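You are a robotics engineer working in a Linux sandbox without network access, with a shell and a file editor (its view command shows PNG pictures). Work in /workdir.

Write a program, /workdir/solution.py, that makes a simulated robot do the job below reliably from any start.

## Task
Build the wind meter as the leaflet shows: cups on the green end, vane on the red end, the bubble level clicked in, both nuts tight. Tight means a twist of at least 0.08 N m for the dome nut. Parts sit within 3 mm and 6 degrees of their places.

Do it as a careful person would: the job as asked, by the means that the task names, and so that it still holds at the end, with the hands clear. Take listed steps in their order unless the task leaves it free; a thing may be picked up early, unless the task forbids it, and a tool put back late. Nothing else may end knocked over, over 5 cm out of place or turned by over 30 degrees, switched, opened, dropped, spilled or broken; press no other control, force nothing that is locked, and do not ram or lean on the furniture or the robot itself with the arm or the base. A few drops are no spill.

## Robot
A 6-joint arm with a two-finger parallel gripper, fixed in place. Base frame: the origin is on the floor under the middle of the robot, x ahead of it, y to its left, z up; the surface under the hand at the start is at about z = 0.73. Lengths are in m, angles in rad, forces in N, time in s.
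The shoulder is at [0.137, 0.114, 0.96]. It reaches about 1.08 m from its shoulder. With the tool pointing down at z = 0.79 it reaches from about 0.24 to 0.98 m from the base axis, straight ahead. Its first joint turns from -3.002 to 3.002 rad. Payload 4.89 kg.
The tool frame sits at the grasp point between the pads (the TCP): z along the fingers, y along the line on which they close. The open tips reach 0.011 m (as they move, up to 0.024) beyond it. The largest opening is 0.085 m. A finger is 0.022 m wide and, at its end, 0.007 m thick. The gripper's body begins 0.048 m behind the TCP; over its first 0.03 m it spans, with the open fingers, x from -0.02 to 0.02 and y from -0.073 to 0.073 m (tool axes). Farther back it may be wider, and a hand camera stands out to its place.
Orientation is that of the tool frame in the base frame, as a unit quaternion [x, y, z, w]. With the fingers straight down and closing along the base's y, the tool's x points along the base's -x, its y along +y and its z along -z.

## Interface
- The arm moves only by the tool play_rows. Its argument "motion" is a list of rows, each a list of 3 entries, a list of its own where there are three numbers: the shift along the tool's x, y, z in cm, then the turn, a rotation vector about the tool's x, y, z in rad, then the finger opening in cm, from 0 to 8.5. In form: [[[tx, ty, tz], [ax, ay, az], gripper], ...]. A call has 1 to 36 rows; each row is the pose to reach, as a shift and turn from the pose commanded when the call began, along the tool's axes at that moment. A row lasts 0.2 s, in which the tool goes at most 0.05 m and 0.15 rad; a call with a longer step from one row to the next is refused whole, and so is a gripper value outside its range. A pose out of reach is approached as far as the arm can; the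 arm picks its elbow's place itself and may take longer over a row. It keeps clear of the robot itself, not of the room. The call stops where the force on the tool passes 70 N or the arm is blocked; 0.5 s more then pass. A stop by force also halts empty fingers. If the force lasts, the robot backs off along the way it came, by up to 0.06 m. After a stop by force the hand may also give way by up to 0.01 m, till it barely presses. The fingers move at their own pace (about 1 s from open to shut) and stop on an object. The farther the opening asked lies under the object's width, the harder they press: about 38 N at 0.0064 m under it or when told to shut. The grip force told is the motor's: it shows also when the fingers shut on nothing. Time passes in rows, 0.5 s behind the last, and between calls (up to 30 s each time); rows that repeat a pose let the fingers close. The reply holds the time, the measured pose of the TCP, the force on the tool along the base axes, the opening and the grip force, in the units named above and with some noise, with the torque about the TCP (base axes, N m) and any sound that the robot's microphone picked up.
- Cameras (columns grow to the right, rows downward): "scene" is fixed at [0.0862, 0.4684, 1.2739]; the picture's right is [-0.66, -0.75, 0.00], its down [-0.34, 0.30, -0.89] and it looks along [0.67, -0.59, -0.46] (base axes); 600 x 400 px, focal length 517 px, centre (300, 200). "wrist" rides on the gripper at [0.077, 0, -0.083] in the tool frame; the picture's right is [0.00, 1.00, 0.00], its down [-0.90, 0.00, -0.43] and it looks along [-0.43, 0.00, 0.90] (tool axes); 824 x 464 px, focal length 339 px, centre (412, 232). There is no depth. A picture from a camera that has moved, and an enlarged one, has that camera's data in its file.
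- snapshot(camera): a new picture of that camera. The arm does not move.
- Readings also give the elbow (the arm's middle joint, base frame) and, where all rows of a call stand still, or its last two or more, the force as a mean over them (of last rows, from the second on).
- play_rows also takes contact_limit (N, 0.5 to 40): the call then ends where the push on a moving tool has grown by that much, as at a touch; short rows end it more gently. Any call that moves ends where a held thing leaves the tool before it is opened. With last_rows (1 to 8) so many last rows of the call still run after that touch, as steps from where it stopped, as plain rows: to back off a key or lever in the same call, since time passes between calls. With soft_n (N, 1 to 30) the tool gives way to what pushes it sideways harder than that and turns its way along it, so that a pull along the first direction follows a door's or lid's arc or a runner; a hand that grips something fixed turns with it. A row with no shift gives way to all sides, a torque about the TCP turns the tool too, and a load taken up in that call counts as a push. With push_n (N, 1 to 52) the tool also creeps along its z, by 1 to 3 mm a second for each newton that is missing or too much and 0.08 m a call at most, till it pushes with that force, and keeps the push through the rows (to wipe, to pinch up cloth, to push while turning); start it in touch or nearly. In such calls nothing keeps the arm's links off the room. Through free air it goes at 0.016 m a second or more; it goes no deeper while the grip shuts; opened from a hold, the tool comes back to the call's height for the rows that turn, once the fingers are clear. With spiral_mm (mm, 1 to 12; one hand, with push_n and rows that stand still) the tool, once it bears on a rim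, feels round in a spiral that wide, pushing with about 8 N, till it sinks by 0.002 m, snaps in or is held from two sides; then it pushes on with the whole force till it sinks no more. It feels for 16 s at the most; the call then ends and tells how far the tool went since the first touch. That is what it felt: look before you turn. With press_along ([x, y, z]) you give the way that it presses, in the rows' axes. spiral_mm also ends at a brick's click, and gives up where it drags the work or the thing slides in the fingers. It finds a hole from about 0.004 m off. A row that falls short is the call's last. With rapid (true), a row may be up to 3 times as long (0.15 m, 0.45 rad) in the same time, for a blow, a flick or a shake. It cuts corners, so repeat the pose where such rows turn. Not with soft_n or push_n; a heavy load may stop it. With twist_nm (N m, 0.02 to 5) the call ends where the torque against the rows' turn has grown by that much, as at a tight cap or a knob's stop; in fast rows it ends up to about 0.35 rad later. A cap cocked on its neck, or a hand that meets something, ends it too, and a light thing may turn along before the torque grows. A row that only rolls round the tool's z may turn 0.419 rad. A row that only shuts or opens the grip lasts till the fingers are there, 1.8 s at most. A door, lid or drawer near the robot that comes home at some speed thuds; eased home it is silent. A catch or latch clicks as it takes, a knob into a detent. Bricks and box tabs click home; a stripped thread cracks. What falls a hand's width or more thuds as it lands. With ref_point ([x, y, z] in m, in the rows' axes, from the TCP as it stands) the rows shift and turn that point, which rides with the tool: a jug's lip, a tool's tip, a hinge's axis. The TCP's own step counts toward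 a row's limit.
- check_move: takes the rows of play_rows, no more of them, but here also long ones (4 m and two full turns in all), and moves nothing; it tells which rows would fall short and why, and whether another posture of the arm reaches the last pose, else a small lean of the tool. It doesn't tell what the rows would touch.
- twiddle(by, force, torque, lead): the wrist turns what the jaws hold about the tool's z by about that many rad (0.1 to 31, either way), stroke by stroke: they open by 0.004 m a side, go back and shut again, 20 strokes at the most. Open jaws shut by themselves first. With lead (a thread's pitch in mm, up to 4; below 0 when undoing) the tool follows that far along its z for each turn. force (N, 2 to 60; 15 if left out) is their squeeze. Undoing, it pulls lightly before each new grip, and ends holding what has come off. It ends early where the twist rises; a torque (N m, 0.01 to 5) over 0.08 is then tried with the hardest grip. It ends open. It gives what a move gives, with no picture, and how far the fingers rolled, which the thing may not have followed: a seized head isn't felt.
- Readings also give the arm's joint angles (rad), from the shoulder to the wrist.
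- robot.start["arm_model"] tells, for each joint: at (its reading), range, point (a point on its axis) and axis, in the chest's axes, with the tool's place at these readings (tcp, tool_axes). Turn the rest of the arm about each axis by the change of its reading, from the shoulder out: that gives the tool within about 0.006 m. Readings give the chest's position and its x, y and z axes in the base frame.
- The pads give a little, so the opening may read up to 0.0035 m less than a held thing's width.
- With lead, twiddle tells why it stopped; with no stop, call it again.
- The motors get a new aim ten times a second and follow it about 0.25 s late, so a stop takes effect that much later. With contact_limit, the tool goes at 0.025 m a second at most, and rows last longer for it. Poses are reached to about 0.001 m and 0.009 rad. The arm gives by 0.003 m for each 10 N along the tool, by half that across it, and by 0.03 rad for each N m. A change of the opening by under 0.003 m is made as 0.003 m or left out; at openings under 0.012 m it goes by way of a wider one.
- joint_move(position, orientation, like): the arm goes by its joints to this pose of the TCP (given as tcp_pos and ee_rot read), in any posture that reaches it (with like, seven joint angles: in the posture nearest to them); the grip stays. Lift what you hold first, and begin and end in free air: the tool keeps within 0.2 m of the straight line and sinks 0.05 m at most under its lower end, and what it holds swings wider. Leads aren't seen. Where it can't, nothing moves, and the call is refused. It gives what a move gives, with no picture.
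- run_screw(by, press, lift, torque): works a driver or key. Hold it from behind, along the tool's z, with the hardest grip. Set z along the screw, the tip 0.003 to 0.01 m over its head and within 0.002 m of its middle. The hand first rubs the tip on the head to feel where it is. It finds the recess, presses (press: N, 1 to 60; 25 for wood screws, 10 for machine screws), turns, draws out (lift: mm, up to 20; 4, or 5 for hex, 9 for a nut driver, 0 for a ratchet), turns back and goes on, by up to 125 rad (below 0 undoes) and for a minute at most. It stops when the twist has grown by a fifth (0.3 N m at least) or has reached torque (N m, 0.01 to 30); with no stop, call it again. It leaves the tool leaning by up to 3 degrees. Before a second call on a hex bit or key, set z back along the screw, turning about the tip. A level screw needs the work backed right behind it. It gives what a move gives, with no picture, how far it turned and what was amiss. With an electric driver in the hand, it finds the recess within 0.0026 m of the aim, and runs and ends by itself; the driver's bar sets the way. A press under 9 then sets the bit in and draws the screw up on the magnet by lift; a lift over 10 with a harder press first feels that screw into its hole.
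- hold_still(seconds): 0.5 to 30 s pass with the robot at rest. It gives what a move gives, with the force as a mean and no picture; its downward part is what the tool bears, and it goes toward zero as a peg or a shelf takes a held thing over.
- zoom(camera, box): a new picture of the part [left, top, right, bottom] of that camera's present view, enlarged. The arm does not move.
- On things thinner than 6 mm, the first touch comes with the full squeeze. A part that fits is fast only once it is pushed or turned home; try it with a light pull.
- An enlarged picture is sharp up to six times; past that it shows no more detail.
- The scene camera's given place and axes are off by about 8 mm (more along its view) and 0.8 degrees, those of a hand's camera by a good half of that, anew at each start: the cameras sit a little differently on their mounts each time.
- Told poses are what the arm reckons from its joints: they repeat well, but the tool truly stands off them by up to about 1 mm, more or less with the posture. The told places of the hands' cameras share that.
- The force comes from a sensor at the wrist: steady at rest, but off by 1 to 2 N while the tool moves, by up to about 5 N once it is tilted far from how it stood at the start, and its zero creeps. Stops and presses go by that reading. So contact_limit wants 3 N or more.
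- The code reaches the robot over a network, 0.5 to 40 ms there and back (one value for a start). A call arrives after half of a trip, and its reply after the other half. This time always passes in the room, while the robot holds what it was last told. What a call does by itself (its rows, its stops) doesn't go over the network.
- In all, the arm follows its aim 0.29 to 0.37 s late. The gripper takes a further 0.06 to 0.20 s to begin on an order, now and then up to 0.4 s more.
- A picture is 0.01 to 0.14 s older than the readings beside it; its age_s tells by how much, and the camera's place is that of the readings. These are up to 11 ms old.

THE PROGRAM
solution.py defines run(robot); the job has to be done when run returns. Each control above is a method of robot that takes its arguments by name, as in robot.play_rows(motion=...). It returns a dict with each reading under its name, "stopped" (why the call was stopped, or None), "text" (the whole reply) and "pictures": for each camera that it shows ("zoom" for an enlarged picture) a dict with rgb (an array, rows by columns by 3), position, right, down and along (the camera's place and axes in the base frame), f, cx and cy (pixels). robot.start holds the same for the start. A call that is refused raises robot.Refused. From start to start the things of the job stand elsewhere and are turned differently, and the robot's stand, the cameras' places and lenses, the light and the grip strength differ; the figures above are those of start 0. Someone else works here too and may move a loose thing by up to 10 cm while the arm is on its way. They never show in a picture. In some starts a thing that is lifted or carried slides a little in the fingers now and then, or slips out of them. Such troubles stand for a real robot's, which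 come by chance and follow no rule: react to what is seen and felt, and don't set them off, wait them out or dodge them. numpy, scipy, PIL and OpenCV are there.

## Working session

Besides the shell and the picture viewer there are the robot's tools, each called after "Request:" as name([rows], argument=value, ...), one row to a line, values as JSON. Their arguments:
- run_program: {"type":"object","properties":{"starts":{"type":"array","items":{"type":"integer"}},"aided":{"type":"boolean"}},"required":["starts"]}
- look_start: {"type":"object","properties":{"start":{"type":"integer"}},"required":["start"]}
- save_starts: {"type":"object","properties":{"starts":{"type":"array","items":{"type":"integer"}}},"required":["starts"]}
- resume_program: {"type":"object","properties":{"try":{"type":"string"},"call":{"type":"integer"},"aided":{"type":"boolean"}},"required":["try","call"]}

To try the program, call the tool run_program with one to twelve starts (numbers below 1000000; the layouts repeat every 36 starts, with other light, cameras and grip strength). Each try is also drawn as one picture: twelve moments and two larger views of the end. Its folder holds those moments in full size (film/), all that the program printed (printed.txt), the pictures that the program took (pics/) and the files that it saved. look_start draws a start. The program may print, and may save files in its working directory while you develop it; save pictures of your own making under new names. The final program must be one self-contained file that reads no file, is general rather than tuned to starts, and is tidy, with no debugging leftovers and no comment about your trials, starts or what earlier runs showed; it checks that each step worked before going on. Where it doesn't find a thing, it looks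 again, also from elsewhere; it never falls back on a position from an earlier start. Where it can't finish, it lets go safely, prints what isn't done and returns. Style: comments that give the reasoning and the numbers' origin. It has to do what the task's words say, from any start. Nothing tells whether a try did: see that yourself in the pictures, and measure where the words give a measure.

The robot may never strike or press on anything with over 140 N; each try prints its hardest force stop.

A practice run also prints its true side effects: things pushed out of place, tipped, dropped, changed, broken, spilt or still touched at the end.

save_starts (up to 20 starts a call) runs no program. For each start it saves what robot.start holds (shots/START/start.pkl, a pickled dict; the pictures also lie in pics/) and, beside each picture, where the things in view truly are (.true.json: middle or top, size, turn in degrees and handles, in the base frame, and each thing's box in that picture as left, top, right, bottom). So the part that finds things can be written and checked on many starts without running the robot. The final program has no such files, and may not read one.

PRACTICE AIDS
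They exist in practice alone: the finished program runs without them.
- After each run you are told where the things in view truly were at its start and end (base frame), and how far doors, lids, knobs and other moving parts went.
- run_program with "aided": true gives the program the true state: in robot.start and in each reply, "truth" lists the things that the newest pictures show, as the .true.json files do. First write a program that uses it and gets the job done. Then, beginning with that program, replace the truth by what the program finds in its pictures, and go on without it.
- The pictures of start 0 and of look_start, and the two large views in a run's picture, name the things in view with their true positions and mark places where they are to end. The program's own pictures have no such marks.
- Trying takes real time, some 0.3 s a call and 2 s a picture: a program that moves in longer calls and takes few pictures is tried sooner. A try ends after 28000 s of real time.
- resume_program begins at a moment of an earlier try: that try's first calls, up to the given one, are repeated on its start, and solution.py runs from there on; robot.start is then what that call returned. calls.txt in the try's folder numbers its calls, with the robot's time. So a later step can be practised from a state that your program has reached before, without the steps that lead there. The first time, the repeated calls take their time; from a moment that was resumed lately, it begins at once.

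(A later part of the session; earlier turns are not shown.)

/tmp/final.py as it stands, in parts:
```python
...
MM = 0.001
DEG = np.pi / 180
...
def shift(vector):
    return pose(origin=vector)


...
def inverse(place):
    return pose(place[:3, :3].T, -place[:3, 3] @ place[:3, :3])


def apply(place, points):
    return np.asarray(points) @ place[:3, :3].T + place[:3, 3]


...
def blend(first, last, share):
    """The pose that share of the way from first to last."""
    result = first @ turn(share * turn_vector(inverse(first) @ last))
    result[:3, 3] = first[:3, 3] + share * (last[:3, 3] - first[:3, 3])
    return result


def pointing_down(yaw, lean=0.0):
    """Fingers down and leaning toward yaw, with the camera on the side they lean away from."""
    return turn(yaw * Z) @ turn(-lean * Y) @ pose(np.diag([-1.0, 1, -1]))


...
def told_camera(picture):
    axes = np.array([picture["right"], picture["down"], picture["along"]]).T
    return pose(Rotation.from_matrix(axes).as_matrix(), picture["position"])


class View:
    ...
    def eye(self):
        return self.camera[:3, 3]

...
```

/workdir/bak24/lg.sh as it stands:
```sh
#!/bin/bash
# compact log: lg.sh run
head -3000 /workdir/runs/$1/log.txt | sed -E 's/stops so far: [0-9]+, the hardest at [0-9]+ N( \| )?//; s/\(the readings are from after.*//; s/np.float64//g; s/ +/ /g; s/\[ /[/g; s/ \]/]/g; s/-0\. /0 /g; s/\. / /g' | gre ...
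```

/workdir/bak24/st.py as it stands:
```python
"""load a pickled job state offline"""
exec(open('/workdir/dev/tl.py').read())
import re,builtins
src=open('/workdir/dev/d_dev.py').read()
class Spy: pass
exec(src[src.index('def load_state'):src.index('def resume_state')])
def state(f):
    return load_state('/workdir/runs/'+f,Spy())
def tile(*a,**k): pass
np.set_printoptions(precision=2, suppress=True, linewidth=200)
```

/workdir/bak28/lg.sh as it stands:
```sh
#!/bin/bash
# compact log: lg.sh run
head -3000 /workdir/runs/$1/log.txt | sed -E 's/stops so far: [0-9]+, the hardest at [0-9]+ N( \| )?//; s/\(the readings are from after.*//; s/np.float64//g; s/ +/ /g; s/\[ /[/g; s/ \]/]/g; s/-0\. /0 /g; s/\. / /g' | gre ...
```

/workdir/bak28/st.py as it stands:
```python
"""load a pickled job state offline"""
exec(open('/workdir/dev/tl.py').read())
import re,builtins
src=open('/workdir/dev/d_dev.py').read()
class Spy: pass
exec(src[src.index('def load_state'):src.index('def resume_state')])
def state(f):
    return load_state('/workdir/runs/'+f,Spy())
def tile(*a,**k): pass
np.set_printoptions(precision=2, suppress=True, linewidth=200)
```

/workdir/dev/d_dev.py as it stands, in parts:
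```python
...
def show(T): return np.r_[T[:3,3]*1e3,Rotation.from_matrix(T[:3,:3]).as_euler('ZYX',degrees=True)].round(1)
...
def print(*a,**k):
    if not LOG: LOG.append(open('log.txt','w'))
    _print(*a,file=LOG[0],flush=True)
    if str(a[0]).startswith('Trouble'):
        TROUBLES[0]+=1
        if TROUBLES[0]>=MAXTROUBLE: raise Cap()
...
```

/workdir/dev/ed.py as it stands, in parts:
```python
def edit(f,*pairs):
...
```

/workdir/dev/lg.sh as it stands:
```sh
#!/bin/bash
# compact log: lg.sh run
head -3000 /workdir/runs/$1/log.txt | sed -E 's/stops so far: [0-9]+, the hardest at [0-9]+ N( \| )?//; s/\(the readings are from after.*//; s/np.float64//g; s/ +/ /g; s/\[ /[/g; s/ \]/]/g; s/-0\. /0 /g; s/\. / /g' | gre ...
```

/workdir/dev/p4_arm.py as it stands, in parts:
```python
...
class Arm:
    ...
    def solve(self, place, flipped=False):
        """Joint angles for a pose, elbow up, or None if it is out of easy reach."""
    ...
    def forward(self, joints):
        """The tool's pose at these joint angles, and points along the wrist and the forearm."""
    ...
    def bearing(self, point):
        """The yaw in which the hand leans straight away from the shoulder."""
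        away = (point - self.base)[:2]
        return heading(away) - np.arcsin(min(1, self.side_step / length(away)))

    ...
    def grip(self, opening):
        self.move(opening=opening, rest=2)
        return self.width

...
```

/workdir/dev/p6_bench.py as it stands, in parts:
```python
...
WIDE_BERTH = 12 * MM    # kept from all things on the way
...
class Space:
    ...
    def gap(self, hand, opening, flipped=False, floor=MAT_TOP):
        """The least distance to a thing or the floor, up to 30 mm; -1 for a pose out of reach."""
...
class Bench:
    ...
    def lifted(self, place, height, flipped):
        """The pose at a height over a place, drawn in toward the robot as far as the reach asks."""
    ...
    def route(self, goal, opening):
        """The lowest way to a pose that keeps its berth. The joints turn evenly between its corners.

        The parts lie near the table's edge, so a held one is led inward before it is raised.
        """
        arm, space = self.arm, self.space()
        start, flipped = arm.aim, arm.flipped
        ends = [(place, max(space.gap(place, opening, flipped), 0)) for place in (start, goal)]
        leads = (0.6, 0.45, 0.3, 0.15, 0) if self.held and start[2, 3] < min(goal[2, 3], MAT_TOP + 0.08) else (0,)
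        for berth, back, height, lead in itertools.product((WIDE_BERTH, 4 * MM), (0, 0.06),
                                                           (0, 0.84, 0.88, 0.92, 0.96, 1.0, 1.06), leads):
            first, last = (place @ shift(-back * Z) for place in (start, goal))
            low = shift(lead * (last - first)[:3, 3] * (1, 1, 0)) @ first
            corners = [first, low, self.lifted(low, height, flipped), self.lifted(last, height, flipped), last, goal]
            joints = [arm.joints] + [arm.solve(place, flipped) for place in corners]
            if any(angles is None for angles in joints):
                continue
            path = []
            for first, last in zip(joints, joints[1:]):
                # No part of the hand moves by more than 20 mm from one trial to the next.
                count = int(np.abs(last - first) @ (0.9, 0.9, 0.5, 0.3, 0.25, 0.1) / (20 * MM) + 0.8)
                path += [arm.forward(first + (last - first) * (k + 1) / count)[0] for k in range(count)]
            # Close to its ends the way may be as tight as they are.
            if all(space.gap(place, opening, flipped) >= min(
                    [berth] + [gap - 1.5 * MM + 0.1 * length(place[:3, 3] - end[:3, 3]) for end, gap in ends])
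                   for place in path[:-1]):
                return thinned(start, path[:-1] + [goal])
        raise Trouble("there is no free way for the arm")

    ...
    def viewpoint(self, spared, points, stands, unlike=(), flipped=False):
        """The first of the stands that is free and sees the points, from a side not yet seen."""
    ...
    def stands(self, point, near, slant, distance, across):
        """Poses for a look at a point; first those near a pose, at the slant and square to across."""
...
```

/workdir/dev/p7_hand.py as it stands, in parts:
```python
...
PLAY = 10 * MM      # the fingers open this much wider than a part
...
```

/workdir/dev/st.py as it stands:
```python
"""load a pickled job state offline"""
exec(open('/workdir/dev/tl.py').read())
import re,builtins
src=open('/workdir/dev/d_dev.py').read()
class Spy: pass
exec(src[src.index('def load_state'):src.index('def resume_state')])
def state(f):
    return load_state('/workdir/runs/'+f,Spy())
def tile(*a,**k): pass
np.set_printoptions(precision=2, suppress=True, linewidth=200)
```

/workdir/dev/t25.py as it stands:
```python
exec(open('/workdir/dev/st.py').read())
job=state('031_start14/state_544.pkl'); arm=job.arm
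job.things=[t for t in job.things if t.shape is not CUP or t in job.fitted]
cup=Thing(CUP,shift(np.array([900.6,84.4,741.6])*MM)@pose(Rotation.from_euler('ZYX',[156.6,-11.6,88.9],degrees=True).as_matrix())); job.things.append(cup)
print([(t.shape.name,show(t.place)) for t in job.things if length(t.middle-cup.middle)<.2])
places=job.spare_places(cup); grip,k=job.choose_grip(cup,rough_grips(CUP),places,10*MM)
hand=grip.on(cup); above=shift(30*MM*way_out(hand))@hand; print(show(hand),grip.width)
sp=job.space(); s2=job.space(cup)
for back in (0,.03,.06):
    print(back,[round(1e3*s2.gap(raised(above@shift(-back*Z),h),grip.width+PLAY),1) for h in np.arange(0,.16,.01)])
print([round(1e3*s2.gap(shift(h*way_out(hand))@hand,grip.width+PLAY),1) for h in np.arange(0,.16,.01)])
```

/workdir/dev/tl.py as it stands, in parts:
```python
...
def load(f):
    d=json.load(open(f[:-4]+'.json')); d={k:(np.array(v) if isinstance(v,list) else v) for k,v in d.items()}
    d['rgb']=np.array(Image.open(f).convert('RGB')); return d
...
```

```bash
cd /workdir/dev && sed -i '1a Dropper=Job' t25.py && time python t25.py; cat ed.py; cat t26.py; cat e9.py; cat e7.py
```

```text
[('cross arm', array([814.96, -24.29, 738.  , -87.67,   0.  ,   0.  ])), ('bearing stand', array([702.95, 153.78, 737.99,  -0.03,  -0.  ,  -0.  ])), ('bubble level', array([817.57, -24.52, 789.01, -15.  ,   0.  ,   0.  ])), ('speed sensor', array([808.45,  91.37, 788.91,  60.  ,   0.  ,   0.  ])), ('tall housing', array([808.45,  91.37, 789.21,  30.  ,   0.  ,   0.  ])), ('ball bearing', array([810.29,  90.51, 835.81,   0.  ,   0.  ,   0.  ])), ('cup hub', array([810.29,  90.51, 841.91, -32.53,   0.  ,   0.  ])), ('wind cup', array([821.59,  83.31, 860.91, -32.53,   0.  ,   0.  ])), ('cup rack', array([844.45, 189.75, 738.03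,  89.95,   0.  ,  -0.  ])), ('wind cup', array([810.88, 103.9 , 860.91,  87.47,   0.  ,   0.  ])), ('wind cup', array([900.6,  84.4, 741.6, 156.6, -11.6,  88.9]))]
   grip 0.2 [ 26.86  23.15   0.   166.     0.   -90.  ] 3
[885.13 105.16 765.82 -15.65  -0.09 146.88] 0.006
0 [np.float64(12.8), np.float64(16.0), np.float64(21.0), np.float64(27.0), 30.0, 30.0, 30.0, 30.0, 30.0, 30.0, 30.0, 30.0, -1000.0, -1000.0, -1000.0, -1000.0]
0.03 [30.0, 30.0, 30.0, 30.0, 30.0, -1000.0, -1000.0, -1000.0, -1000.0, -1000.0, -1000.0, -1000.0, -1000.0, -1000.0, -1000.0, -1000.0]
0.06 [-1000.0, -1000.0, -1000.0, -1000.0, -1000.0, -1000.0, -1000.0, -1000.0, -1000.0, -1000.0, -1000.0, -1000.0, -1000.0, -1000.0, -1000.0, -1000.0]
[np.float64(-2.0), np.float64(4.7), np.float64(11.0), np.float64(12.8), np.float64(17.2), np.float64(23.5), 30.0, 30.0, -1000.0, -1000.0, -1000.0, -1000.0, -1000.0, -1000.0, -1000.0, -1000.0]
def edit(f,*pairs):
    f='/workdir/dev/'+f; s=open(f).read()
    for a,b in zip(pairs[::2],pairs[1::2]):
        if isinstance(a,tuple):
            i=s.index(a[0]); j=len(s) if a[1] is None else s.index(a[1],i+1); s=s[:i]+b+s[j:]
        else:
            assert s.count(a)>=1,(f,a); s=s.replace(a,b)
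    open(f,'w').write(s)
"""offline smoke test of the drop recovery"""
src=open('/workdir/dev/t15.py').read()
src=src.replace("rb=Fake(n); job=Job(rb)","rb=Fake(n); Dropper.plan=PLAN[VAR]; Dropper.counts={}; job=Dropper(rb)")
src=src.replace("for n in [int","e=open('/workdir/dev/e9.py').read(); exec(e[:e.index('def run')])\ndef dr(s):\n    print('== drop',s.held.shape.name); s.arm.robot.w=s.arm.width=s.arm.opening; raise Trouble('dropped')\nDropper.drop=dr\nfor n in [int")
src=src.replace("    job.lower=lambda seat,*a,job=job: job.arm.move(job.hand_for(seat))\n","    Hands.lower=lambda job,seat,*a: job.arm.move(job.hand_for(seat))\n")
import sys; VAR=sys.argv.pop(1)
exec(src)

KEYS={(.2895,-.374):'A',(.5427,.1406):'B'}
PLAN={'A':[('carry',LEVEL,1),('carry',SPEED_SENSOR,1),('carry',TALL_HOUSING,1),('carry',BEARING,1),('draw',VANE_HUB,1),('carry',CUP_HUB,2),('socket',CUP,1),('socket',TAIL,1),('carry',NUT,1)],
      'B':[('held',DIRECTION_SENSOR,1),('mid',SHORT_HOUSING,1),('carry',VANE_HUB,1),('draw',CUP_HUB,1),('held',VANE_HUB,4),('held',CUP,2),('held',POINTER,1),('held',NUT,2)]}
class Dropper(Job):
    plan=[]; counts={}
    def due(s,when):
        k=(when,s.held.shape); s.counts[k]=s.counts.get(k,0)+1
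        return k+(s.counts[k],) in s.plan
    def drop(s):
        arm=s.arm; o=arm.opening; print('DROP',s.held.shape.name,show(arm.place@s.held.place)); arm.loaded=False
        arm.move(opening=arm.width+8*MM,rest=4); arm.grip(o); arm.loaded=True; print('   width',arm.width,arm.holding)
        raise Trouble('dropped by the harness')
    def carry(s,*a,**k):
        r=super().carry(*a,**k)
        if s.due('carry'): s.drop()
        return r
    def check_held(s):
        if s.fit_to_use and s.held.shape and s.arm.place[2,3]>.83 and s.due('held'): s.drop()
        super().check_held()
    def lower(s,seat,*a):
        if s.held.shape in PEGGED and s.due('socket'):
            s.arm.feel(-10*MM*Z); s.drop()
        elif s.held.shape is SHORT_HOUSING and s.due('mid'):
            s.arm.feel(-14*MM*Z); s.drop()
        super().lower(seat,*a)
    def rise(s,h,rest=0):
        super().rise(h,rest)
        if rest and s.held and s.held.shape in HUBS:
            s.ups=getattr(s,'ups',0)+1
            if s.ups>=4 and s.due('draw'): s.drop()
def run(robot):
    spy=Spy(robot); job=Dropper(spy); job.k=0
    Dropper.plan=PLAN.get(next((v for k,v in KEYS.items() if length(np.array(robot.start['tcp_pos'][:2])-k)<.003),None),[])
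    steps=job.steps()
    try:
        while job.k<len(steps):
            print('##',job.k,steps[job.k][0],'call',spy.n,'t',spy.clock,'wall',round(time.monotonic()-T0)); job.arm.told=''; save_state(job)
            job.attempt(*steps[job.k][1:]); job.k+=1
        print('## done call',spy.n,'t',spy.clock); job.arm.told=''; save_state(job)
    except Trouble as e: print('GAVE UP',e); _print('GAVE UP',job.k,e)
    except Cap: _print('CAP'); return
    except Exception: print(traceback.format_exc()); _print('CRASH'); return
    try: job.withdraw()
    except Exception: print(traceback.format_exc())
MAXTROUBLE=22; MAXWALL=5400

def run(robot):
    spy=Spy(robot)
    if RESUME: job=resume_state(spy,RESUME)
    else: job=Job(spy); job.k=0
    steps=job.steps()
    try:
        while job.k<min(len(steps),LAST):
            print('##',job.k,steps[job.k][0],'call',spy.n,'t',spy.clock,'wall',round(time.monotonic()-T0)); job.arm.told=''; save_state(job)
            job.attempt(*steps[job.k][1:]); job.k+=1
        print('## done call',spy.n,'t',spy.clock); job.arm.told=''; save_state(job)
        job.look_at([job.cross_arm]+job.fitted,job.cross_arm.points,job.over(job.green),50*DEG,distance=.3)
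    except Trouble as e: print('GAVE UP',e); _print('GAVE UP',job.k,e)
    except Cap: _print('CAP'); return
    except Exception: print(traceback.format_exc()); _print('CRASH'); return
    try: job.withdraw()
    except Exception: print(traceback.format_exc())
LAST=20; MAXTROUBLE=12; MAXWALL=4800
RESUME=None
real	0m15.065s
user	0m12.365s
sys	0m2.801s
```

```bash
cd /workdir/dev && ./lg.sh 031_start2 200 | tail -60; ./lg.sh 031_start14 200 | tail -50
```

```text
 rotor 0.41 [713.4 40.4 843.4 -119.7 0 -0.] moved [-0.4 0.3 0.8 -1.2 0 -0.]
 in hand 0.47 [0 0.1 -0.1 0 0 -0.] 0.74 [-1.8 0.1 -0.1 0 0.1 -0.] 6.0
 SLID
 [558 play_rows] stopped in row 20: CONTACT
 lowered [0.4 -0.1 -0.3 -0.3 0 0.] [-0.3 2.4 2.]
 seen wind cup 0.64 [706.7 51.9 862.4 120.1 3.3 0.1] moved [-0.1 0 0.7 -0.2 3.3 0.1]
 sits [-0.1 0.1 0.7 0 3.3 0.1]
## 14 plug the tail in call 567 t 946.2 wall 1382
 seen vane tail 0.64 [705.5 -289.2 765 -89.9 -0.2 0.] moved [0.4 -0.1 0.5 0 -0.2 0.]
 grip 5.7 [16 0 21.9 180 0 180.] 12
 took 6.0 [-0.9 0.11 -0.49] [0.5 0.8 0.2 0.3 -0.1 0.]
 rotor 0.59 [714.6 -189.7 821 -90.3 0 -0.] moved [-0.3 0.3 -0.5 -0.1 0 -0.]
 in hand 0.66 [0 -0.1 -0.6 0 0.1 0.] 0.73 [-0.2 -0.1 -0.6 0 1.6 0.] 6.0
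DROP vane tail [715.3 -176.3 846.4 89.7 0 -0.1]
 width 0.0 False
Trouble: dropped by the harness
 dropped vane tail 0.36 [1.6 -0.8 2.1 -2.2 2.8 -1.]
 again 3 of 4 []
 hunt vane tail 0.08 [485 428.3] 0.21 [511.9 333.1 765.4 91.3 5.5 -0.4]
 hunt vane tail 0.07 [726.9 -105.8] 0.17 [662.1 -158.1 768 26.2 23.2 -74.2]
 hunt vane tail 0.07 [820.8 -567.8] 0.28 [787.6 -655.8 803.1 65.4 41.4 -34.8]
 hunt vane tail 0.07 [486.8 -383.7] 0.3 [513.1 -297.7 745 -90.9 -1.5 2.5]
Trouble: the vane tail is not in sight
 again 3 of 4 []
 hunt vane tail 0.08 [487 428.3] 0.21 [512.5 333.7 768.9 91.4 6.9 -0.1]
 hunt vane tail 0.08 [726.9 -105.8] 0.2 [666.2 -160.2 765.5 37.1 19.7 -70.2]
 hunt vane tail 0.07 [820.8 -569.8] 0.31 [790.9 -658.4 804.3 75.7 43.5 -22.4]
 hunt vane tail 0.07 [484.8 -383.7] 0.27 [514.3 -469.1 747.3 93.6 -1.3 -1.1]
Trouble: the vane tail is not in sight
 again 3 of 4 []
 hunt vane tail 0.08 [489 428.3] 0.18 [513 519.8 745 -92.8 2.9 -0.5]
 hunt vane tail 0.07 [728.9 -101.8] 0.27 [686.7 -161.5 755.1 47.7 17.5 -64.8]
 hunt vane tail 0.07 [820.8 -569.8] 0.32 [790.2 -658 805.7 75 43.6 -23.1]
 hunt vane tail 0.07 [482.8 -379.7] 0.28 [514.1 -463 743.9 93.7 -3.6 -2.7]
Trouble: the vane tail is not in sight
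 again 3 of 4 []
 hunt vane tail 0.08 [489 428.3] 0.21 [513.1 518.8 741.8 -92.1 0.9 0.9]
 hunt vane tail 0.07 [726.9 -105.8] 0.17 [665.3 -159.8 765.6 28 22.1 -73.5]
 hunt vane tail 0.07 [486.8 -383.7] 0.25 [513.3 -291.6 745.2 -92.8 -2.6 1.8]
 hunt vane tail 0.07 [484.8 -569.7] 0.16 [514.6 -649 728.8 94.1 -9.1 -3.2]
Trouble: the vane tail is not in sight
 again 3 of 4 []
 hunt vane tail 0.08 [489 428.3] 0.22 [512.4 520.5 742.1 -91.4 1.2 -0.6]
 hunt vane tail 0.07 [728.9 -101.8] 0.16 [674.6 -142.4 760.8 26.5 22.5 -74.1]
 hunt vane tail 0.07 [820.8 -567.8] 0.3 [790.8 -650.2 806.2 75.5 44.3 -22.9]
 hunt vane tail 0.07 [482.8 -379.7] 0.26 [514.3 -469.9 744.2 93.4 -2.9 -3.3]
Trouble: the vane tail is not in sight
 again 3 of 4 []
 hunt vane tail 0.08 [489 428.3] 0.21 [513.3 516.1 786.5 -91.7 17.8 -1.1]
 hunt vane tail 0.07 [728.9 -101.8] 0.23 [685.9 -142.6 755 47.4 17.7 -65.]
 hunt vane tail 0.07 [820.8 -569.8] 0.29 [791.7 -648.3 802.3 74.5 42.2 -22.1]
 hunt vane tail 0.07 [486.8 -381.7] 0.3 [512.9 -293.4 744.9 -90.8 -1.3 2.7]
Trouble: the vane tail is not in sight
 again 3 of 4 [('dome nut', (0.39))]
 hunt vane tail 0.08 [489 428.3] 0.21 [513.2 522.7 742.2 -92.9 1 -0.7]
 hunt vane tail 0.07 [728.9 -101.8] 0.25 [686.2 -143.2 755 47.6 17.8 -65.]
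 hunt vane tail 0.07 [486.8 -381.7] 0.27 [513.3 -292.7 745 -92 -2.2 1.8]
 hunt vane tail 0.07 [820.8 -569.8] 0.34 [790 -654.7 807.2 72.1 46.2 -23.9]
Trouble: the vane tail is not in sight
GAVE UP the vane tail is not in sight
 sits [1.2 -0.4 0.3 0 4.9 2.9]
## 13 plug the third cup in call 544 t 1005.4 wall 1341
 hunt wind cup 0.88 [853.8 103.3] 0.79 [900.4 83.9 741.3 156.6 -12.5 90.1]
 seen wind cup 0.84 [900.6 84.4 741.6 156.6 -11.6 88.9] moved [0 0.2 0.5 -0.9 0 -1.2]
 grip 0.3 [26.9 23.2 0 166 0 -90.] 3
 lay nearer wind cup [900.6 84.4 741.6 156.6 -11.6 88.9] [649.9 44 742.8 -57.6 -12.7 90.] [885.1 105.1 765.8 -15.6 -0.1 146.9]
Trouble: there is no free way for the arm
 again 5 of 5 [('dome nut', (0.42)), ('wind cup', (0.39))]
 hunt wind cup 0.31 [843.7 -10.6] 0.33 [830.8 52.2 771.5 -87.2 2.1 -169.9]
 hunt wind cup 0.27 [775.7 -34.6] 0.26 [808.3 -101.2 747.9 94.3 -22 -2.8]
 hunt wind cup 0.26 [592 395.5] 0.29 [605.7 345.1 740.2 90.4 -11.4 178.6]
 seen wind cup 0.84 [900.7 84.3 741.7 156.7 -12.1 90.] moved [-1.3 8.5 -4.8 -7.1 2 115.5]
 grip 2.5 [55.9 18.4 5.9 18.9 39.5 117.8] 0
 lay nearer wind cup [900.7 84.3 741.7 156.7 -12.1 90.] [731.4 -13.4 742.8 167.4 -12.7 90.] [856.4 109.8 771.4 -159.4 -23.4 -173.2]
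Trouble: there is no free way for the arm
 again 5 of 5 []
 seen wind cup 0.81 [900.6 84.5 741.6 156.9 -12 89.6] moved [0.9 1 -0.1 1.2 1.6 -0.6]
 grip -0.3 [26.9 23.2 0 166 0 -90.] 3
 lay nearer wind cup [900.6 84.5 741.6 156.9 -12 89.6] [649.9 44 742.8 -57.6 -12.7 90.] [885.2 105.3 765.8 -15.2 0.4 146.2]
Trouble: there is no free way for the arm
 again 5 of 5 [('wind cup', (0.31))]
 hunt wind cup 0.88 [853.8 103.3] 0.78 [900.6 83.8 741.4 156.6 -12.5 90.1]
 seen wind cup 0.81 [900.6 84.3 741.7 156.8 -12 89.7] moved [0.2 0.2 0.4 -0.5 0.1 -0.4]
 grip 2.1 [55.9 18.4 5.9 18.9 39.5 117.8] 0
 lay nearer wind cup [900.6 84.3 741.7 156.8 -12 89.7] [731.4 -13.4 742.8 167.4 -12.7 90.] [856.1 109.7 771.3 -159.4 -23.1 -173.3]
Trouble: there is no free way for the arm
 again 5 of 5 [('wind cup', (0.43))]
 hunt wind cup 0.88 [853.8 103.3] 0.77 [900.2 84.1 741.7 156.8 -12.5 90.3]
 seen wind cup 0.76 [900.7 84.3 741.8 156.8 -11.7 89.3] moved [-0.3 0.2 0.4 -0.8 0 -1.]
 grip 0.0 [26.9 23.2 0 166 0 -90.] 3
 lay nearer wind cup [900.7 84.3 741.8 156.8 -11.7 89.3] [649.9 44 742.8 -57.6 -12.7 90.] [885.2 105.1 766 -15.3 0.1 146.5]
Trouble: there is no free way for the arm
 again 5 of 5 [('wind cup', (0.37))]
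 hunt wind cup 0.89 [853.8 103.3] 0.79 [900.5 83.9 741.5 156.6 -12.5 90.1]
 seen wind cup 0.82 [900.6 84.2 741.6 156.7 -12.1 90.] moved [0.1 0.1 0.4 -0.4 0.1 -0.2]
 grip 2.4 [55.9 18.4 5.9 18.9 39.5 117.8] 0
 lay nearer wind cup [900.6 84.2 741.6 156.7 -12.1 90.] [731.4 -13.4 742.8 167.4 -12.7 90.] [856.3 109.8 771.3 -159.4 -23.4 -173.2]
Trouble: there is no free way for the arm
 again 5 of 5 []
 seen wind cup 0.82 [900.6 84.1 741.6 156.7 -12.1 89.9] moved [0.5 0.8 0.5 0.7 1.3 0.1]
 grip 2.3 [55.9 18.4 5.9 18.9 39.5 117.8] 0
 lay nearer wind cup [900.6 84.1 741.6 156.7 -12.1 89.9] [731.4 -13.4 742.8 167.4 -12.7 90.] [856.3 109.6 771.3 -159.4 -23.4 -173.2]
Trouble: there is no free way for the arm
 again 5 of 5 [('wind cup', (0.39))]
 hunt wind cup 0.88 [853.8 103.3] 0.82 [900.7 84.2 741.7 156.9 -12.4 90.1]
 seen wind cup 0.82 [900.5 84.2 741.6 156.8 -12.1 89.9] moved [0.1 -0.1 -0.1 -0.3 -0.2 -0.3]
 grip 2.3 [55.9 18.4 5.9 18.9 39.5 117.8] 0
 lay nearer wind cup [900.5 84.2 741.6 156.8 -12.1 89.9] [731.4 -13.4 742.8 167.4 -12.7 90.] [856.2 109.7 771.3 -159.4 -23.4 -173.2]
Trouble: there is no free way for the arm
GAVE UP there is no free way for the arm
```

```bash
cd /workdir/dev && cat p4_arm.py && cat >> t25.py <<'EOF'
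print('now',show(arm.aim),arm.flipped)
for h in (.84,.88,.92,.96,1.0,1.06):
    l=job.lifted(above,h,False); print(h,show(l),[round(1e3*sp.gap(blend(above,l,s),grip.width+PLAY),1) for s in np.linspace(0,1,11)])
try: print(len(job.route(above,grip.width+PLAY)))
except Trouble as e: print(e)
EOF
python t25.py | tail -8
```

```text
# ----------------------------------------------------------------------------------------
# The arm and the hand camera
# ----------------------------------------------------------------------------------------

ROW_SHIFT, ROW_TURN, ROWS = 0.045, 0.13, 36     # a little under the limits of play_rows
STIFFNESS = 2.2 / MM    # with which the tool presses, in N for each m that its aim lies deeper


class Arm:
    """Moves by absolute poses, and works out beforehand which of them the arm reaches."""

    def __init__(self, robot):
        self.robot = robot
        model = robot.start["arm_model"]
        real = [k for k, axis in enumerate(model["axis"]) if np.any(axis)]
        self.real, self.limits = real, np.array(model["range"])[real]
        base, shoulder, elbow, wrist, bend, _ = np.array(model["point"])[real]
        sideways, outward = np.array(model["axis"])[real][[1, 4]]
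        self.base = base + robot.start["chest position"]
        self.upper_arm, self.forearm = (length(v - (v @ sideways) * sideways) for v in (elbow - shoulder, wrist - elbow))
        self.side_step = (bend - base) @ sideways
        self.wrist_step = abs((model["tcp"] - bend) @ outward)
        self.hand_length = (model["tcp"] - bend) @ np.array(model["tool_axes"][2])
        self.offset = np.zeros(3)
        self.told = ""      # the replies since it was last cleared, with the sounds heard
        self.note(robot.start)
        self.aim = self.place.copy()
        self.zero = self.force      # what the force read when the tool last stood in free air
        self.opening = min(self.width, 85 * MM)
        self.loaded = False     # whether a part is meant to be between the fingers

    def note(self, reply):
        self.place = pose(Rotation.from_quat(reply["ee_rot"]).as_matrix(), reply["tcp_pos"] + self.offset)
        self.joints = np.array(reply["joint angles"])[self.real]
        self.force = np.array(reply.get("mean force", reply["ft_force"]))
        self.width = reply["grip_width"]
        self.told += reply["text"]
        return reply["stopped"]

    def agree_with(self, hand):
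        """The told places of tool and camera differ by up to 1 mm, with the posture.

        Things are measured by the camera, so each picture's word on the hand is taken.
        """
        change = shift(hand[:3, 3] - self.place[:3, 3])
        self.offset, self.place, self.aim = apply(change, self.offset), change @ self.place, change @ self.aim

    @property
    def flipped(self):
        return self.joints[4] < 0

    @property
    def holding(self):
        return self.width > self.opening + 2 * MM

    def solve(self, place, flipped=False):
        """Joint angles for a pose, elbow up, or None if it is out of easy reach."""
        tool_x, _, tool_z, tcp = place[:3].T
        centre = tcp - self.hand_length * tool_z - self.base
        if length(centre[:2]) < 0.28:
            return None
        swing = heading(centre) - np.arcsin(self.side_step / length(centre[:2]))
        out, side = level_way(swing), level_way(swing + np.pi / 2)
        bend = np.arccos(np.clip(tool_z @ side, -1, 1)) * (-1 if flipped else 1)
        if abs(np.sin(bend)) < 0.35:    # near this stretch the wrist would spin round
            return None
        pitch = np.arctan2(-(tool_z @ out) / np.sin(bend), -tool_z[2] / np.sin(bend))
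        link = np.cos(pitch) * out - np.sin(pitch) * Z
        roll = np.arctan2(tool_x @ np.cross(link, tool_z), -tool_x @ link)
        wrist = centre - self.wrist_step * link
        cos = (((wrist @ out) ** 2 + wrist[2] ** 2 - self.upper_arm ** 2 - self.forearm ** 2)
               / (2 * self.upper_arm * self.forearm))
        if not -1 < cos < np.cos(0.22):     # 5 mm short of the stretched arm
            return None
        elbow = np.arccos(cos)
        shoulder = np.arctan2(wrist @ out, wrist[2]) - np.arctan2(self.forearm * np.sin(elbow),
                                                                 self.upper_arm + self.forearm * cos)
        middle = self.limits[3].mean()
        joints = np.array([wrap(swing), shoulder, elbow, middle + wrap(shoulder + elbow - pitch - middle), bend, roll])
        return joints if ((joints > self.limits[:, 0] + 0.15) & (joints < self.limits[:, 1] - 0.15)).all() else None

    def forward(self, joints):
        """The tool's pose at these joint angles, and points along the wrist and the forearm."""
        swing, shoulder, elbow, wrist_turn, bend, roll = joints
        out, side = level_way(swing), level_way(swing + np.pi / 2)
        upper, fore = (np.sin(angle) * out + np.cos(angle) * Z for angle in (shoulder, shoulder + elbow))
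        end = self.base + self.upper_arm * upper + self.forearm * fore
        wrist = end + self.side_step * side
        pitch = shoulder + elbow - wrist_turn
        link = np.cos(pitch) * out - np.sin(pitch) * Z
        tool_z = np.cos(bend) * side + np.sin(bend) * np.cross(side, link)
        tool_x = -np.cos(roll) * link + np.sin(roll) * np.cross(link, tool_z)
        place = pose(np.array([tool_x, np.cross(tool_z, tool_x), tool_z]).T,
                     wrist + self.wrist_step * link + self.hand_length * tool_z)
        return place, np.array([wrist, (wrist + end) / 2, end, end - 0.08 * fore, end - 0.16 * fore])

    def bearing(self, point):
        """The yaw in which the hand leans straight away from the shoulder."""
        away = (point - self.base)[:2]
        return heading(away) - np.arcsin(min(1, self.side_step / length(away)))

    def move(self, *places, opening=None, step=ROW_SHIFT, rest=0, **options):
        """Go through the places on straight lines. Gives the reason if the robot stopped."""
        if opening is not None:
            self.opening = float(np.clip(opening, 0, 85 * MM))
        path, last = [], self.aim
        for place in places or [self.aim]:
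            between = inverse(last) @ place
            count = int(max(length(between[:3, 3]) / step, length(turn_vector(between)) / ROW_TURN) + 0.999)
            path += [blend(last, place, (k + 1) / max(count, 1)) for k in range(max(count, 1))]
            last = place
        path += [last] * rest
        while path:
            # A call ends before its turn nears half a circle, where rotation vectors jump.
            moves = [inverse(self.aim) @ place for place in path[:ROWS]]
            moves = list(itertools.takewhile(lambda m: length(turn_vector(m)) < 2.8, moves))
            rows = [[(100 * m[:3, 3]).tolist(), turn_vector(m).tolist(), 100 * self.opening] for m in moves]
            reply = self.robot.play_rows(motion=rows, **options)
            stopped = self.note(reply)
            if not stopped and "out of reach" in reply["text"]:     # a row that falls short is the last
                self.aim = self.place.copy()
                break
            if stopped:
                self.aim = self.place.copy() if "measured one" in stopped else self.nearest([self.aim] + path[:len(rows)])
                if self.loaded and "left the tool" in stopped:
                    raise Trouble("the part slipped out of the fingers")
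                return stopped
            self.aim, path = path[len(rows) - 1], path[len(rows):]
        return None

    def nearest(self, path):
        """The pose on a path that the tool has got to."""
        fine = [blend(a, b, share) for a, b in zip(path, path[1:]) for share in np.linspace(0, 1, 21)]
        miss = [inverse(place) @ self.place for place in fine]
        best = fine[np.argmin([length(m[:3, 3]) + 0.03 * length(turn_vector(m)) for m in miss])].copy()
        way = unit(path[-1][:3, 3] - path[0][:3, 3])
        best[:3, 3] += way * ((self.place[:3, 3] - best[:3, 3]) @ way)
        return best

    def settle(self, place, close=0.75 * MM):
        """In free air: go to a pose, and take up any drift between this aim and the robot's own.

        The arm takes its aim in steps of 0.9 mm and 9 mrad, so a smaller miss tells nothing.
        """
        if not np.array_equal(place, self.aim):
            self.move(place, rest=2)
        for _ in range(2):
            miss = inverse(place) @ self.place
            if length(miss[:3, 3]) < close and length(turn_vector(miss)) < close / (80 * MM):
                break
            self.aim = blend(self.aim, self.place, 0.6 if length(miss[:3, 3]) < 2 * MM else 1)
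            self.move(place, rest=2)
        self.zero = self.force

    def grip(self, opening):
        self.move(opening=opening, rest=2)
        return self.width

    def feel(self, way, limit=4.0, step=1 * MM):
        """Go along a way until the push has grown by limit; True at such a touch.

        A stop takes a third of a second, in which 1 mm rows add about 4 N.
        """
        return self.move(shift(way) @ self.aim, step=step, contact_limit=limit) is not None

    def swing(self, place, joints):
        """Change between the two postures of the wrist, which no straight move can."""
        like = np.zeros(7)
        like[self.real] = joints
        stopped = self.note(self.robot.joint_move(position=place[:3, 3].tolist(), like=like.tolist(),
                                                  orientation=Rotation.from_matrix(place[:3, :3]).as_quat().tolist()))
        self.aim = self.place.copy()
        return stopped

    def twiddle(self, angle, torque):
        """Screw on what is between the fingers. Gives how far they rolled, and why they stopped."""
        reply = self.robot.twiddle(by=angle, force=15, torque=torque, lead=THREAD_PITCH / MM)
        stopped = self.note(reply)
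        self.aim, self.opening = self.place.copy(), self.width
        return reply["fingers rolled"], stopped


class Eye:
    """The hand camera. Its true place on the hand is found once, by calibrate."""

    def __init__(self, arm):
        self.arm = arm
        picture = arm.robot.start["pictures"]["wrist"]
        self.mount = inverse(arm.place) @ told_camera(picture)
        self.focal, self.size = picture["f"], np.array(picture["rgb"].shape[1::-1])
        self.correction = SAME

    def zoom(self, box):
        picture = self.arm.robot.zoom(camera="wrist", box=[int(round(edge)) for edge in box])["pictures"]["zoom"]
        hand = told_camera(picture) @ inverse(self.mount)
        self.arm.agree_with(hand)
        return View(picture, self.correction, hand, self.arm.width)

    def look(self, points, border=6 * MM):
        """An enlarged picture that takes in the points; six times is as sharp as it gets."""
        local = apply(inverse(self.arm.place @ self.mount @ self.correction), np.reshape(points, (-1, 3)))
        pixels = self.size / 2 + self.focal * local[:, :2] / np.maximum(local[:, 2:], 0.02)
        low, high = pixels.min(0), pixels.max(0)
        needed = high - low + 2 * border * self.focal / max(local[:, 2].min(), 0.02)
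        half = self.size / 2 * np.clip((needed / self.size).max(), 1 / 6, 1)
        middle = np.clip((low + high) / 2, half, self.size - half)
        return self.zoom(np.r_[middle - half, middle + half])

    def centre_on_tool(self, hands):
        """Take out of the mount that part of the offsets, at these hands, which turns with the tool."""
        matrix = np.vstack([np.c_[hand[:3, :2], np.eye(3)] for hand, _ in hands])
        print("   mount", np.linalg.lstsq(matrix, np.concatenate([offset for _, offset in hands]), rcond=None)[0] / MM)    #DEV
        self.mount[:2, 3] += np.linalg.lstsq(matrix, np.concatenate([offset for _, offset in hands]), rcond=None)[0][:2]

    def stand(self, point, distance, hand, off_axis, aside=0.0):
        """The hand, moved to where the camera sees a point off_axis from the tool's z, toward the fingers."""
        ray = unit(np.array([-np.tan(off_axis), np.tan(aside), 1]))
        return shift(point - apply(hand, self.mount[:3, 3] + distance * ray)) @ hand

    def takes_in(self, hand, points):
        """Whether the points lie between the picture's upper edge and the fingertips."""
        x, y, z = (apply(inverse(hand), points) - self.mount[:3, 3]).T
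        return ((-x > np.tan(-6 * DEG) * z) & (-x < np.tan(30 * DEG) * z) & (np.abs(y) < 0.9 * z)).all()


now [ 822.2   140.    932.3  -179.58   15.    180.  ] False
0.84 [889.57 120.94 840.   -15.65  -0.09 146.88] [np.float64(12.8), np.float64(14.1), np.float64(15.9), np.float64(18.3), np.float64(20.8), np.float64(23.6), np.float64(26.7), np.float64(29.8), 30.0, 30.0, 30.0]
0.88 [889.57 120.94 880.   -15.65  -0.09 146.88] [np.float64(12.8), np.float64(15.5), np.float64(19.8), np.float64(25.0), 30.0, 30.0, 30.0, 30.0, 30.0, 30.0, 30.0]
0.92 [879.67 119.5  920.   -15.65  -0.09 146.88] [np.float64(12.8), np.float64(16.5), np.float64(22.9), 30.0, 30.0, 30.0, 30.0, 30.0, 30.0, 30.0, 30.0]
0.96 [869.78 118.06 960.   -15.65  -0.09 146.88] [np.float64(12.8), np.float64(17.7), np.float64(26.6), 30.0, np.float64(29.5), np.float64(28.5), 30.0, 30.0, 30.0, 30.0, 30.0]
1.0 [ 859.88  116.61 1000.    -15.65   -0.09  146.88] [np.float64(12.8), np.float64(19.1), 30.0, np.float64(29.4), np.float64(27.1), 30.0, 30.0, 30.0, 30.0, 30.0, 30.0]
1.06 [ 840.09  113.72 1060.    -15.65   -0.09  146.88] [np.float64(12.8), np.float64(21.3), 30.0, np.float64(24.7), 30.0, 30.0, 30.0, 30.0, 30.0, 30.0, 30.0]
30
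```

```bash
cd /workdir/dev && cat >> t25.py <<'EOF'
class V: pass
views=[]; near = shift(cup.middle + 70 * MM * Z) @ pointing_down(arm.bearing(cup.middle))
for slant in (0,40*DEG):
    points = np.r_[cup.points + 8 * MM, cup.points - 8 * MM]; middle=(points.min(0) + points.max(0)) / 2
    h=job.viewpoint([cup],points,job.stands(middle,near,slant,.16,0.5*slant*cup.place[:3,0]),views)
    v=V(); v.eye=apply(h,job.eye.mount[:3,3]); views.append(v); arm.aim=arm.place=h; arm.joints=arm.solve(h); print(show(h),arm.joints)
print(arm.solve(above))
try: print(len(job.route(above,grip.width+PLAY)))
except Trouble as e: print(e)
for hh in (.92,.96,1.0,1.06):
    cs=[arm.aim,job.lifted(arm.aim,hh,False),job.lifted(above,hh,False),above]; js=[arm.solve(c) for c in cs]
    print(hh,[[round(1e3*sp.gap(arm.forward(a+(b-a)*s)[0],grip.width+PLAY)) for s in np.linspace(0,1,15)] for a,b in zip(js,js[1:])])
EOF
python t25.py | tail -8; grep -n "lay nearer" -B3 -A3 ../runs/031_start14/log.txt | tail -20; sed -n 545,570p ../runs/031_start14/calls.txt | cut -c1-250
```

```text
[ 909.57  119.26  822.44 -152.49    0.   -180.  ] [-0.02  1.06  0.79  1.84  1.57 -0.5 ]
[887.98 128.38 876.5   57.51  15.   180.  ] [0.05 1.11 0.52 1.48 1.78 2.21]
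[ 0.13  1.28  0.46  1.49  2.1  -2.67]
49
0.92 [[30, 30, 30, 30, 30, 30, 30, 30, 30, 30, 30, 30, 30, 30, 30], [30, 30, 30, 30, 30, 30, 30, 30, 30, 30, 30, 30, 30, 30, 30], [30, 30, 30, 30, 30, 30, 30, 30, 30, 30, 30, 25, 20, 16, 13]]
0.96 [[30, 30, 30, 30, 30, 30, 30, 30, 30, 30, 30, 30, 30, 30, 30], [30, 30, 30, 30, 30, 30, 30, 30, 30, 30, 30, 30, 30, 30, 30], [30, 30, 30, 30, 30, 30, 30, 30, 30, 30, 30, 30, 23, 17, 13]]
1.0 [[30, 30, 30, 30, 30, 30, 30, 30, 30, 30, 30, 30, 30, 30, 30], [30, 30, 30, 30, 30, 30, 30, 30, 30, 30, 30, 30, 30, 30, 30], [30, 30, 30, 30, 30, 30, 30, 30, 30, 30, 30, 30, 27, 18, 13]]
1.06 [[30, 30, 30, 30, 30, 30, 30, 30, 30, 30, 30, 30, 30, 30, 30], [30, 30, 30, 30, 30, 30, 30, 30, 30, 30, 30, 30, 30, 30, 30], [30, 30, 30, 30, 30, 30, 30, 30, 30, 30, 30, 30, 30, 21, 13]]
393-   seen wind cup 0.82 [900.6  84.2 741.6 156.7 -12.1  90. ] moved [ 0.1  0.1  0.4 -0.4  0.1 -0.2]
394-      tile 83 seen
395-   grip 2.4 [ 55.9  18.4   5.9  18.9  39.5 117.8] 0
396:   lay nearer wind cup [900.6  84.2 741.6 156.7 -12.1  90. ] [731.4 -13.4 742.8 167.4 -12.7  90. ] [ 856.3  109.8  771.3 -159.4  -23.4 -173.2]
397-Trouble: there is no free way for the arm
398-   again 5 of 5 []
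399-   seen wind cup 0.82 [900.6  84.1 741.6 156.7 -12.1  89.9] moved [0.5 0.8 0.5 0.7 1.3 0.1]
400-      tile 84 seen
401-   grip 2.3 [ 55.9  18.4   5.9  18.9  39.5 117.8] 0
402:   lay nearer wind cup [900.6  84.1 741.6 156.7 -12.1  89.9] [731.4 -13.4 742.8 167.4 -12.7  90. ] [ 856.3  109.6  771.3 -159.4  -23.4 -173.2]
403-Trouble: there is no free way for the arm
404-   again 5 of 5 [('wind cup', np.float64(0.39))]
405-   hunt wind cup 0.88 [853.8 103.3] 0.82 [900.7  84.2 741.7 156.9 -12.4  90.1]
--
407-   seen wind cup 0.82 [900.5  84.2 741.6 156.8 -12.1  89.9] moved [ 0.1 -0.1 -0.1 -0.3 -0.2 -0.3]
408-      tile 86 seen
409-   grip 2.3 [ 55.9  18.4   5.9  18.9  39.5 117.8] 0
410:   lay nearer wind cup [900.5  84.2 741.6 156.8 -12.1  89.9] [731.4 -13.4 742.8 167.4 -12.7  90. ] [ 856.2  109.7  771.3 -159.4  -23.4 -173.2]
411-Trouble: there is no free way for the arm
412-GAVE UP there is no free way for the arm
545 1011.3 s play_rows
546 1012.6 s play_rows
547 1012.6 s zoom
548 1015.4 s play_rows
549 1015.5 s zoom
550 1018.0 s play_rows
551 1019.3 s play_rows
552 1019.4 s zoom
553 1021.8 s play_rows
554 1021.8 s zoom
555 1024.6 s play_rows
556 1024.6 s zoom
557 1027.4 s play_rows
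558 1027.4 s zoom
559 1031.4 s play_rows
560 1031.5 s zoom
561 1034.5 s play_rows
562 1034.5 s zoom
563 1058.6 s play_rows
564 1058.6 s zoom
565 1065.0 s play_rows
566 1065.0 s zoom
567 1082.4 s play_rows
568 1082.5 s zoom
569 1085.3 s play_rows
570 1085.3 s zoom
```

```bash
cd /workdir/dev && ls ../runs/031_start14 | head -20; ls ../runs/031_start14/pics | tail -5; ls ../runs/031_start14/pics | grep -n "^5[67]"; sed -n 570,580p ../runs/031_start14/calls.txt; grep -n "## 13" -A14 ../runs/031_start14/log.txt | cut -c1-200
```

```text
calls.txt
film
film.png
held_0050.pkl
held_0061.pkl
held_0098.pkl
held_0103.pkl
held_0120.pkl
held_0141.pkl
held_0146.pkl
held_0165.pkl
held_0170.pkl
held_0190.pkl
held_0195.pkl
held_0215.pkl
held_0220.pkl
held_0244.pkl
held_0300.pkl
held_0313.pkl
held_0318.pkl
817_zoom.png
819_zoom.json
819_zoom.png
821_zoom.json
821_zoom.png
251:565_zoom.json
252:565_zoom.png
253:570_zoom.json
254:570_zoom.png
255:572_zoom.json
256:572_zoom.png
257:574_zoom.json
258:574_zoom.png
570 1085.3 s zoom
571 1088.1 s play_rows
572 1088.1 s zoom
573 1090.6 s play_rows
574 1090.6 s zoom
575 1093.4 s play_rows
576 1093.4 s zoom
577 1096.2 s play_rows
578 1096.2 s zoom
579 1122.0 s play_rows
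580 1122.0 s zoom
348:## 13 plug the third cup in call 544 t 1005.4 wall 1341
349-   hunt wind cup 0.88 [853.8 103.3] 0.79 [900.4  83.9 741.3 156.6 -12.5  90.1]
350-      tile 71 hunt 0.79
351-   seen wind cup 0.84 [900.6  84.4 741.6 156.6 -11.6  88.9] moved [ 0.   0.2  0.5 -0.9  0.  -1.2]
352-      tile 72 seen
353-   grip 0.3 [ 26.9  23.2   0.  166.    0.  -90. ] 3
354-   lay nearer wind cup [900.6  84.4 741.6 156.6 -11.6  88.9] [649.9  44.  742.8 -57.6 -12.7  90. ] [885.1 105.1 765.8 -15.6  -0.1 146.9]
355-Trouble: there is no free way for the arm
356-   again 5 of 5 [('dome nut', np.float64(0.42)), ('wind cup', np.float64(0.39))]
357-   hunt wind cup 0.31 [843.7 -10.6] 0.33 [ 830.8   52.2  771.5  -87.2    2.1 -169.9]
358-      tile 73 hunt 0.33
359-   hunt wind cup 0.27 [775.7 -34.6] 0.26 [ 808.3 -101.2  747.9   94.3  -22.    -2.8]
360-      tile 74 hunt 0.26
361-   hunt wind cup 0.26 [592.  395.5] 0.29 [605.7 345.1 740.2  90.4 -11.4 178.6]
362-      tile 75 hunt 0.29
```

```bash
cd /workdir/dev && cat ../runs/031_start14/pics/565_zoom.json; echo; cat >> t25.py <<'EOF'
import json
for n in (563,564,565):
    try: p=json.load(open(f'/workdir/runs/031_start14/pics/{n}_zoom.json'))
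    except Exception as e: print(n,'none'); continue
    p={k:np.array(v) if isinstance(v,list) else v for k,v in p.items()}
    h=told_camera(p)@inverse(job.eye.mount); print(n,show(h),arm.solve(h))
    if arm.solve(h) is None: continue
    arm.aim=arm.place=h; arm.joints=arm.solve(h)
    try: print(len(job.route(above,grip.width+PLAY)))
    except Trouble as e: print(e)
EOF
python t25.py | tail -6; ls ../runs/031_start14/pics | grep "^5[56].*png"
```

```text
{"position": [0.915, 0.3021, 0.8667], "right": [0.9432, 0.3322, -0.0003], "down": [0.3225, -0.9154, 0.241], "along": [0.0798, -0.2274, -0.9706], "f": 2038.7, "cx": 348.8, "cy": 102.7, "age_s": 0.035}
1.0 [[30, 30, 30, 30, 30, 30, 30, 30, 30, 30, 30, 30, 30, 30, 30], [30, 30, 30, 30, 30, 30, 30, 30, 30, 30, 30, 30, 30, 30, 30], [30, 30, 30, 30, 30, 30, 30, 30, 30, 30, 30, 30, 27, 18, 13]]
1.06 [[30, 30, 30, 30, 30, 30, 30, 30, 30, 30, 30, 30, 30, 30, 30], [30, 30, 30, 30, 30, 30, 30, 30, 30, 30, 30, 30, 30, 30, 30], [30, 30, 30, 30, 30, 30, 30, 30, 30, 30, 30, 30, 30, 21, 13]]
563 none
564 none
565 [ 934.5   246.55  770.54  109.35  -11.54 -179.97] [0.07 1.34 0.34 1.63 1.38 1.3 ]
42
550_zoom.png
552_zoom.png
555_zoom.png
557_zoom.png
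559_zoom.png
565_zoom.png
```

```bash
cd /workdir/dev && cat >> t25.py <<'EOF'
import glob,os
print('---')
for f in sorted(glob.glob('/workdir/runs/031_start14/pics/*_zoom.json'),key=lambda f:int(os.path.basename(f).split('_')[0]))[-14:]:
    p={k:np.array(v) if isinstance(v,list) else v for k,v in json.load(open(f)).items()}
    h=told_camera(p)@inverse(job.eye.mount); print(f[-13:],show(h),arm.solve(h),end=' ')
    if arm.solve(h) is None: print(); continue
    arm.aim=arm.place=h; arm.joints=arm.solve(h)
    try: print(len(job.route(above,grip.width+PLAY)))
    except Trouble as e: print(e)
EOF
python t25.py | sed -n '/^---/,$p'; tail -12 ../runs/031_start14/calls.txt
```

```text
---
795_zoom.json [ 761.22  253.34 1020.6   179.97  -11.87  179.99] [0.16 0.76 0.79 1.34 1.54 0.15] 32
797_zoom.json [ 890.72  253.64 1025.85  179.97    3.88  179.98] [0.14 1.   0.39 1.46 1.58 0.14] 36
799_zoom.json [ 911.39  -25.87 1027.12 -179.94    0.05 -179.94] [-0.19  1.    0.37  1.37  1.57 -0.19] 27
801_zoom.json [ 871.   -306.95 1023.96 -179.74    7.8  -179.66] [-0.54  0.91  0.58  1.61  1.51 -0.54] 28
803_zoom.json [ 700.85 -305.97 1027.5   179.84   -0.04  180.  ] [-0.64  0.52  1.21  1.72  1.57 -0.63] 32
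805_zoom.json [ 701.11  -26.08 1026.86  179.84   -0.07 -179.99] [-0.25  0.35  1.45  1.8   1.57 -0.25] 29
807_zoom.json [ 701.7   253.99 1026.35  179.85   -0.08 -179.96] [0.18 0.47 1.28 1.75 1.57 0.18] 31
809_zoom.json [ 890.95  253.49 1025.47  179.84    3.76 -179.92] [0.14 1.   0.39 1.45 1.58 0.15] 36
811_zoom.json [ 911.13  -26.36 1026.68  179.99   -0.06  179.93] [-0.19  1.    0.37  1.37  1.57 -0.19] 27
813_zoom.json [ 871.08 -306.51 1024.03 -179.82    7.72  179.89] [-0.54  0.91  0.58  1.6   1.5  -0.54] 28
815_zoom.json [850.23  27.51 928.32 -92.45  29.93 179.76] [-0.29  0.8   1.05  1.7   1.07 -1.85] 21
817_zoom.json [881.55  49.56 857.76 -62.6   29.84 179.58] [-0.22  1.14  0.52  1.3   1.18 -2.34] there is no free way for the arm
819_zoom.json [ 908.82  119.29  822.41 -152.66   -0.11 -179.92] [-0.02  1.05  0.79  1.84  1.57 -0.49] 31
821_zoom.json [ 903.76   28.58  789.73  117.57  -29.8  -179.84] [-0.23  1.3   0.37  1.31  1.19  0.78] there is no free way for the arm
759 1748.5 s zoom
760 1751.3 s play_rows
761 1751.3 s zoom
762 1756.3 s play_rows
763 1756.4 s zoom
764 1758.8 s play_rows
765 1758.9 s zoom
766 1780.0 s play_rows
767 1780.0 s zoom
768 1786.3 s play_rows
769 1786.4 s zoom
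770 1802.1 s play_rows
```

```bash
cd /workdir/dev && python - <<'EOF'
exec(open('ed.py').read())
edit('p6_bench.py',
'''        for berth, back, height, lead in itertools.product((WIDE_BERTH, 4 * MM), (0, 0.06),
                                                           (0, 0.84, 0.88, 0.92, 0.96, 1.0, 1.06), leads):
            first, last = (place @ shift(-back * Z) for place in (start, goal))
''','''        backs = (0, 0), (0.06, 0.06), (0.06, 0), (0, 0.06)     # how far the hand draws back along itself at either end
        for berth, back, height, lead in itertools.product((WIDE_BERTH, 4 * MM), backs,
                                                           (0, 0.84, 0.88, 0.92, 0.96, 1.0, 1.06), leads):
            first, last = start @ shift(-back[0] * Z), goal @ shift(-back[1] * Z)
''')
EOF
python t25.py | sed -n '/^---/,$p' | tail -4; cat >> t25.py <<'EOF'
for hh in (.88,.92,.96,1.0,1.06):
    cs=[arm.aim,job.lifted(arm.aim,hh,False),job.lifted(above,hh,False),above]; js=[arm.solve(c) for c in cs]
    print(hh,[[round(1e3*sp.gap(arm.forward(a+(b-a)*s)[0],grip.width+PLAY)) for s in np.linspace(0,1,15)] for a,b in zip(js,js[1:])])
EOF
python t25.py | tail -5
```

```text
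815_zoom.json [850.23  27.51 928.32 -92.45  29.93 179.76] [-0.29  0.8   1.05  1.7   1.07 -1.85] 21
817_zoom.json [881.55  49.56 857.76 -62.6   29.84 179.58] [-0.22  1.14  0.52  1.3   1.18 -2.34] there is no free way for the arm
819_zoom.json [ 908.82  119.29  822.41 -152.66   -0.11 -179.92] [-0.02  1.05  0.79  1.84  1.57 -0.49] 31
821_zoom.json [ 903.76   28.58  789.73  117.57  -29.8  -179.84] [-0.23  1.3   0.37  1.31  1.19  0.78] there is no free way for the arm
0.88 [[18, 24, 23, 20, 17, 15, 14, 13, 12, 8, 5, 1, 0, 0, 0], [0, 0, 0, 0, 0, 0, 0, 3, 7, 8, 9, 12, 20, 27, 30], [30, 30, 30, 30, 30, 30, 30, 30, 30, 29, 25, 21, 18, 15, 13]]
0.92 [[18, 25, 20, 16, 14, 13, 9, 4, 0, 0, 0, 1, 8, 16, 23], [23, 13, 6, 0, 0, 0, 0, 0, 3, 8, 11, 16, 23, 30, 30], [30, 30, 30, 30, 30, 30, 30, 30, 30, 30, 30, 25, 20, 16, 13]]
0.96 [[18, 24, 18, 14, 12, 7, 0, 0, 0, 7, 17, 27, 30, 30, 30], [30, 30, 30, 30, 30, 29, 28, 29, 30, 30, 30, 30, 30, 30, 30], [30, 30, 30, 30, 30, 30, 30, 30, 30, 30, 30, 30, 23, 17, 13]]
1.0 [[18, 22, 16, 14, 8, 0, 0, 5, 17, 29, 30, 30, 30, 30, 30], [30, 30, 30, 30, 30, 30, 30, 30, 30, 30, 30, 30, 30, 30, 30], [30, 30, 30, 30, 30, 30, 30, 30, 30, 30, 30, 30, 27, 18, 13]]
1.06 [[18, 20, 15, 8, 0, 1, 15, 30, 30, 30, 30, 30, 30, 30, 30], [30, 30, 30, 30, 30, 30, 30, 30, 30, 30, 30, 30, 30, 30, 30], [30, 30, 30, 30, 30, 30, 30, 30, 30, 30, 30, 30, 30, 21, 13]]
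```

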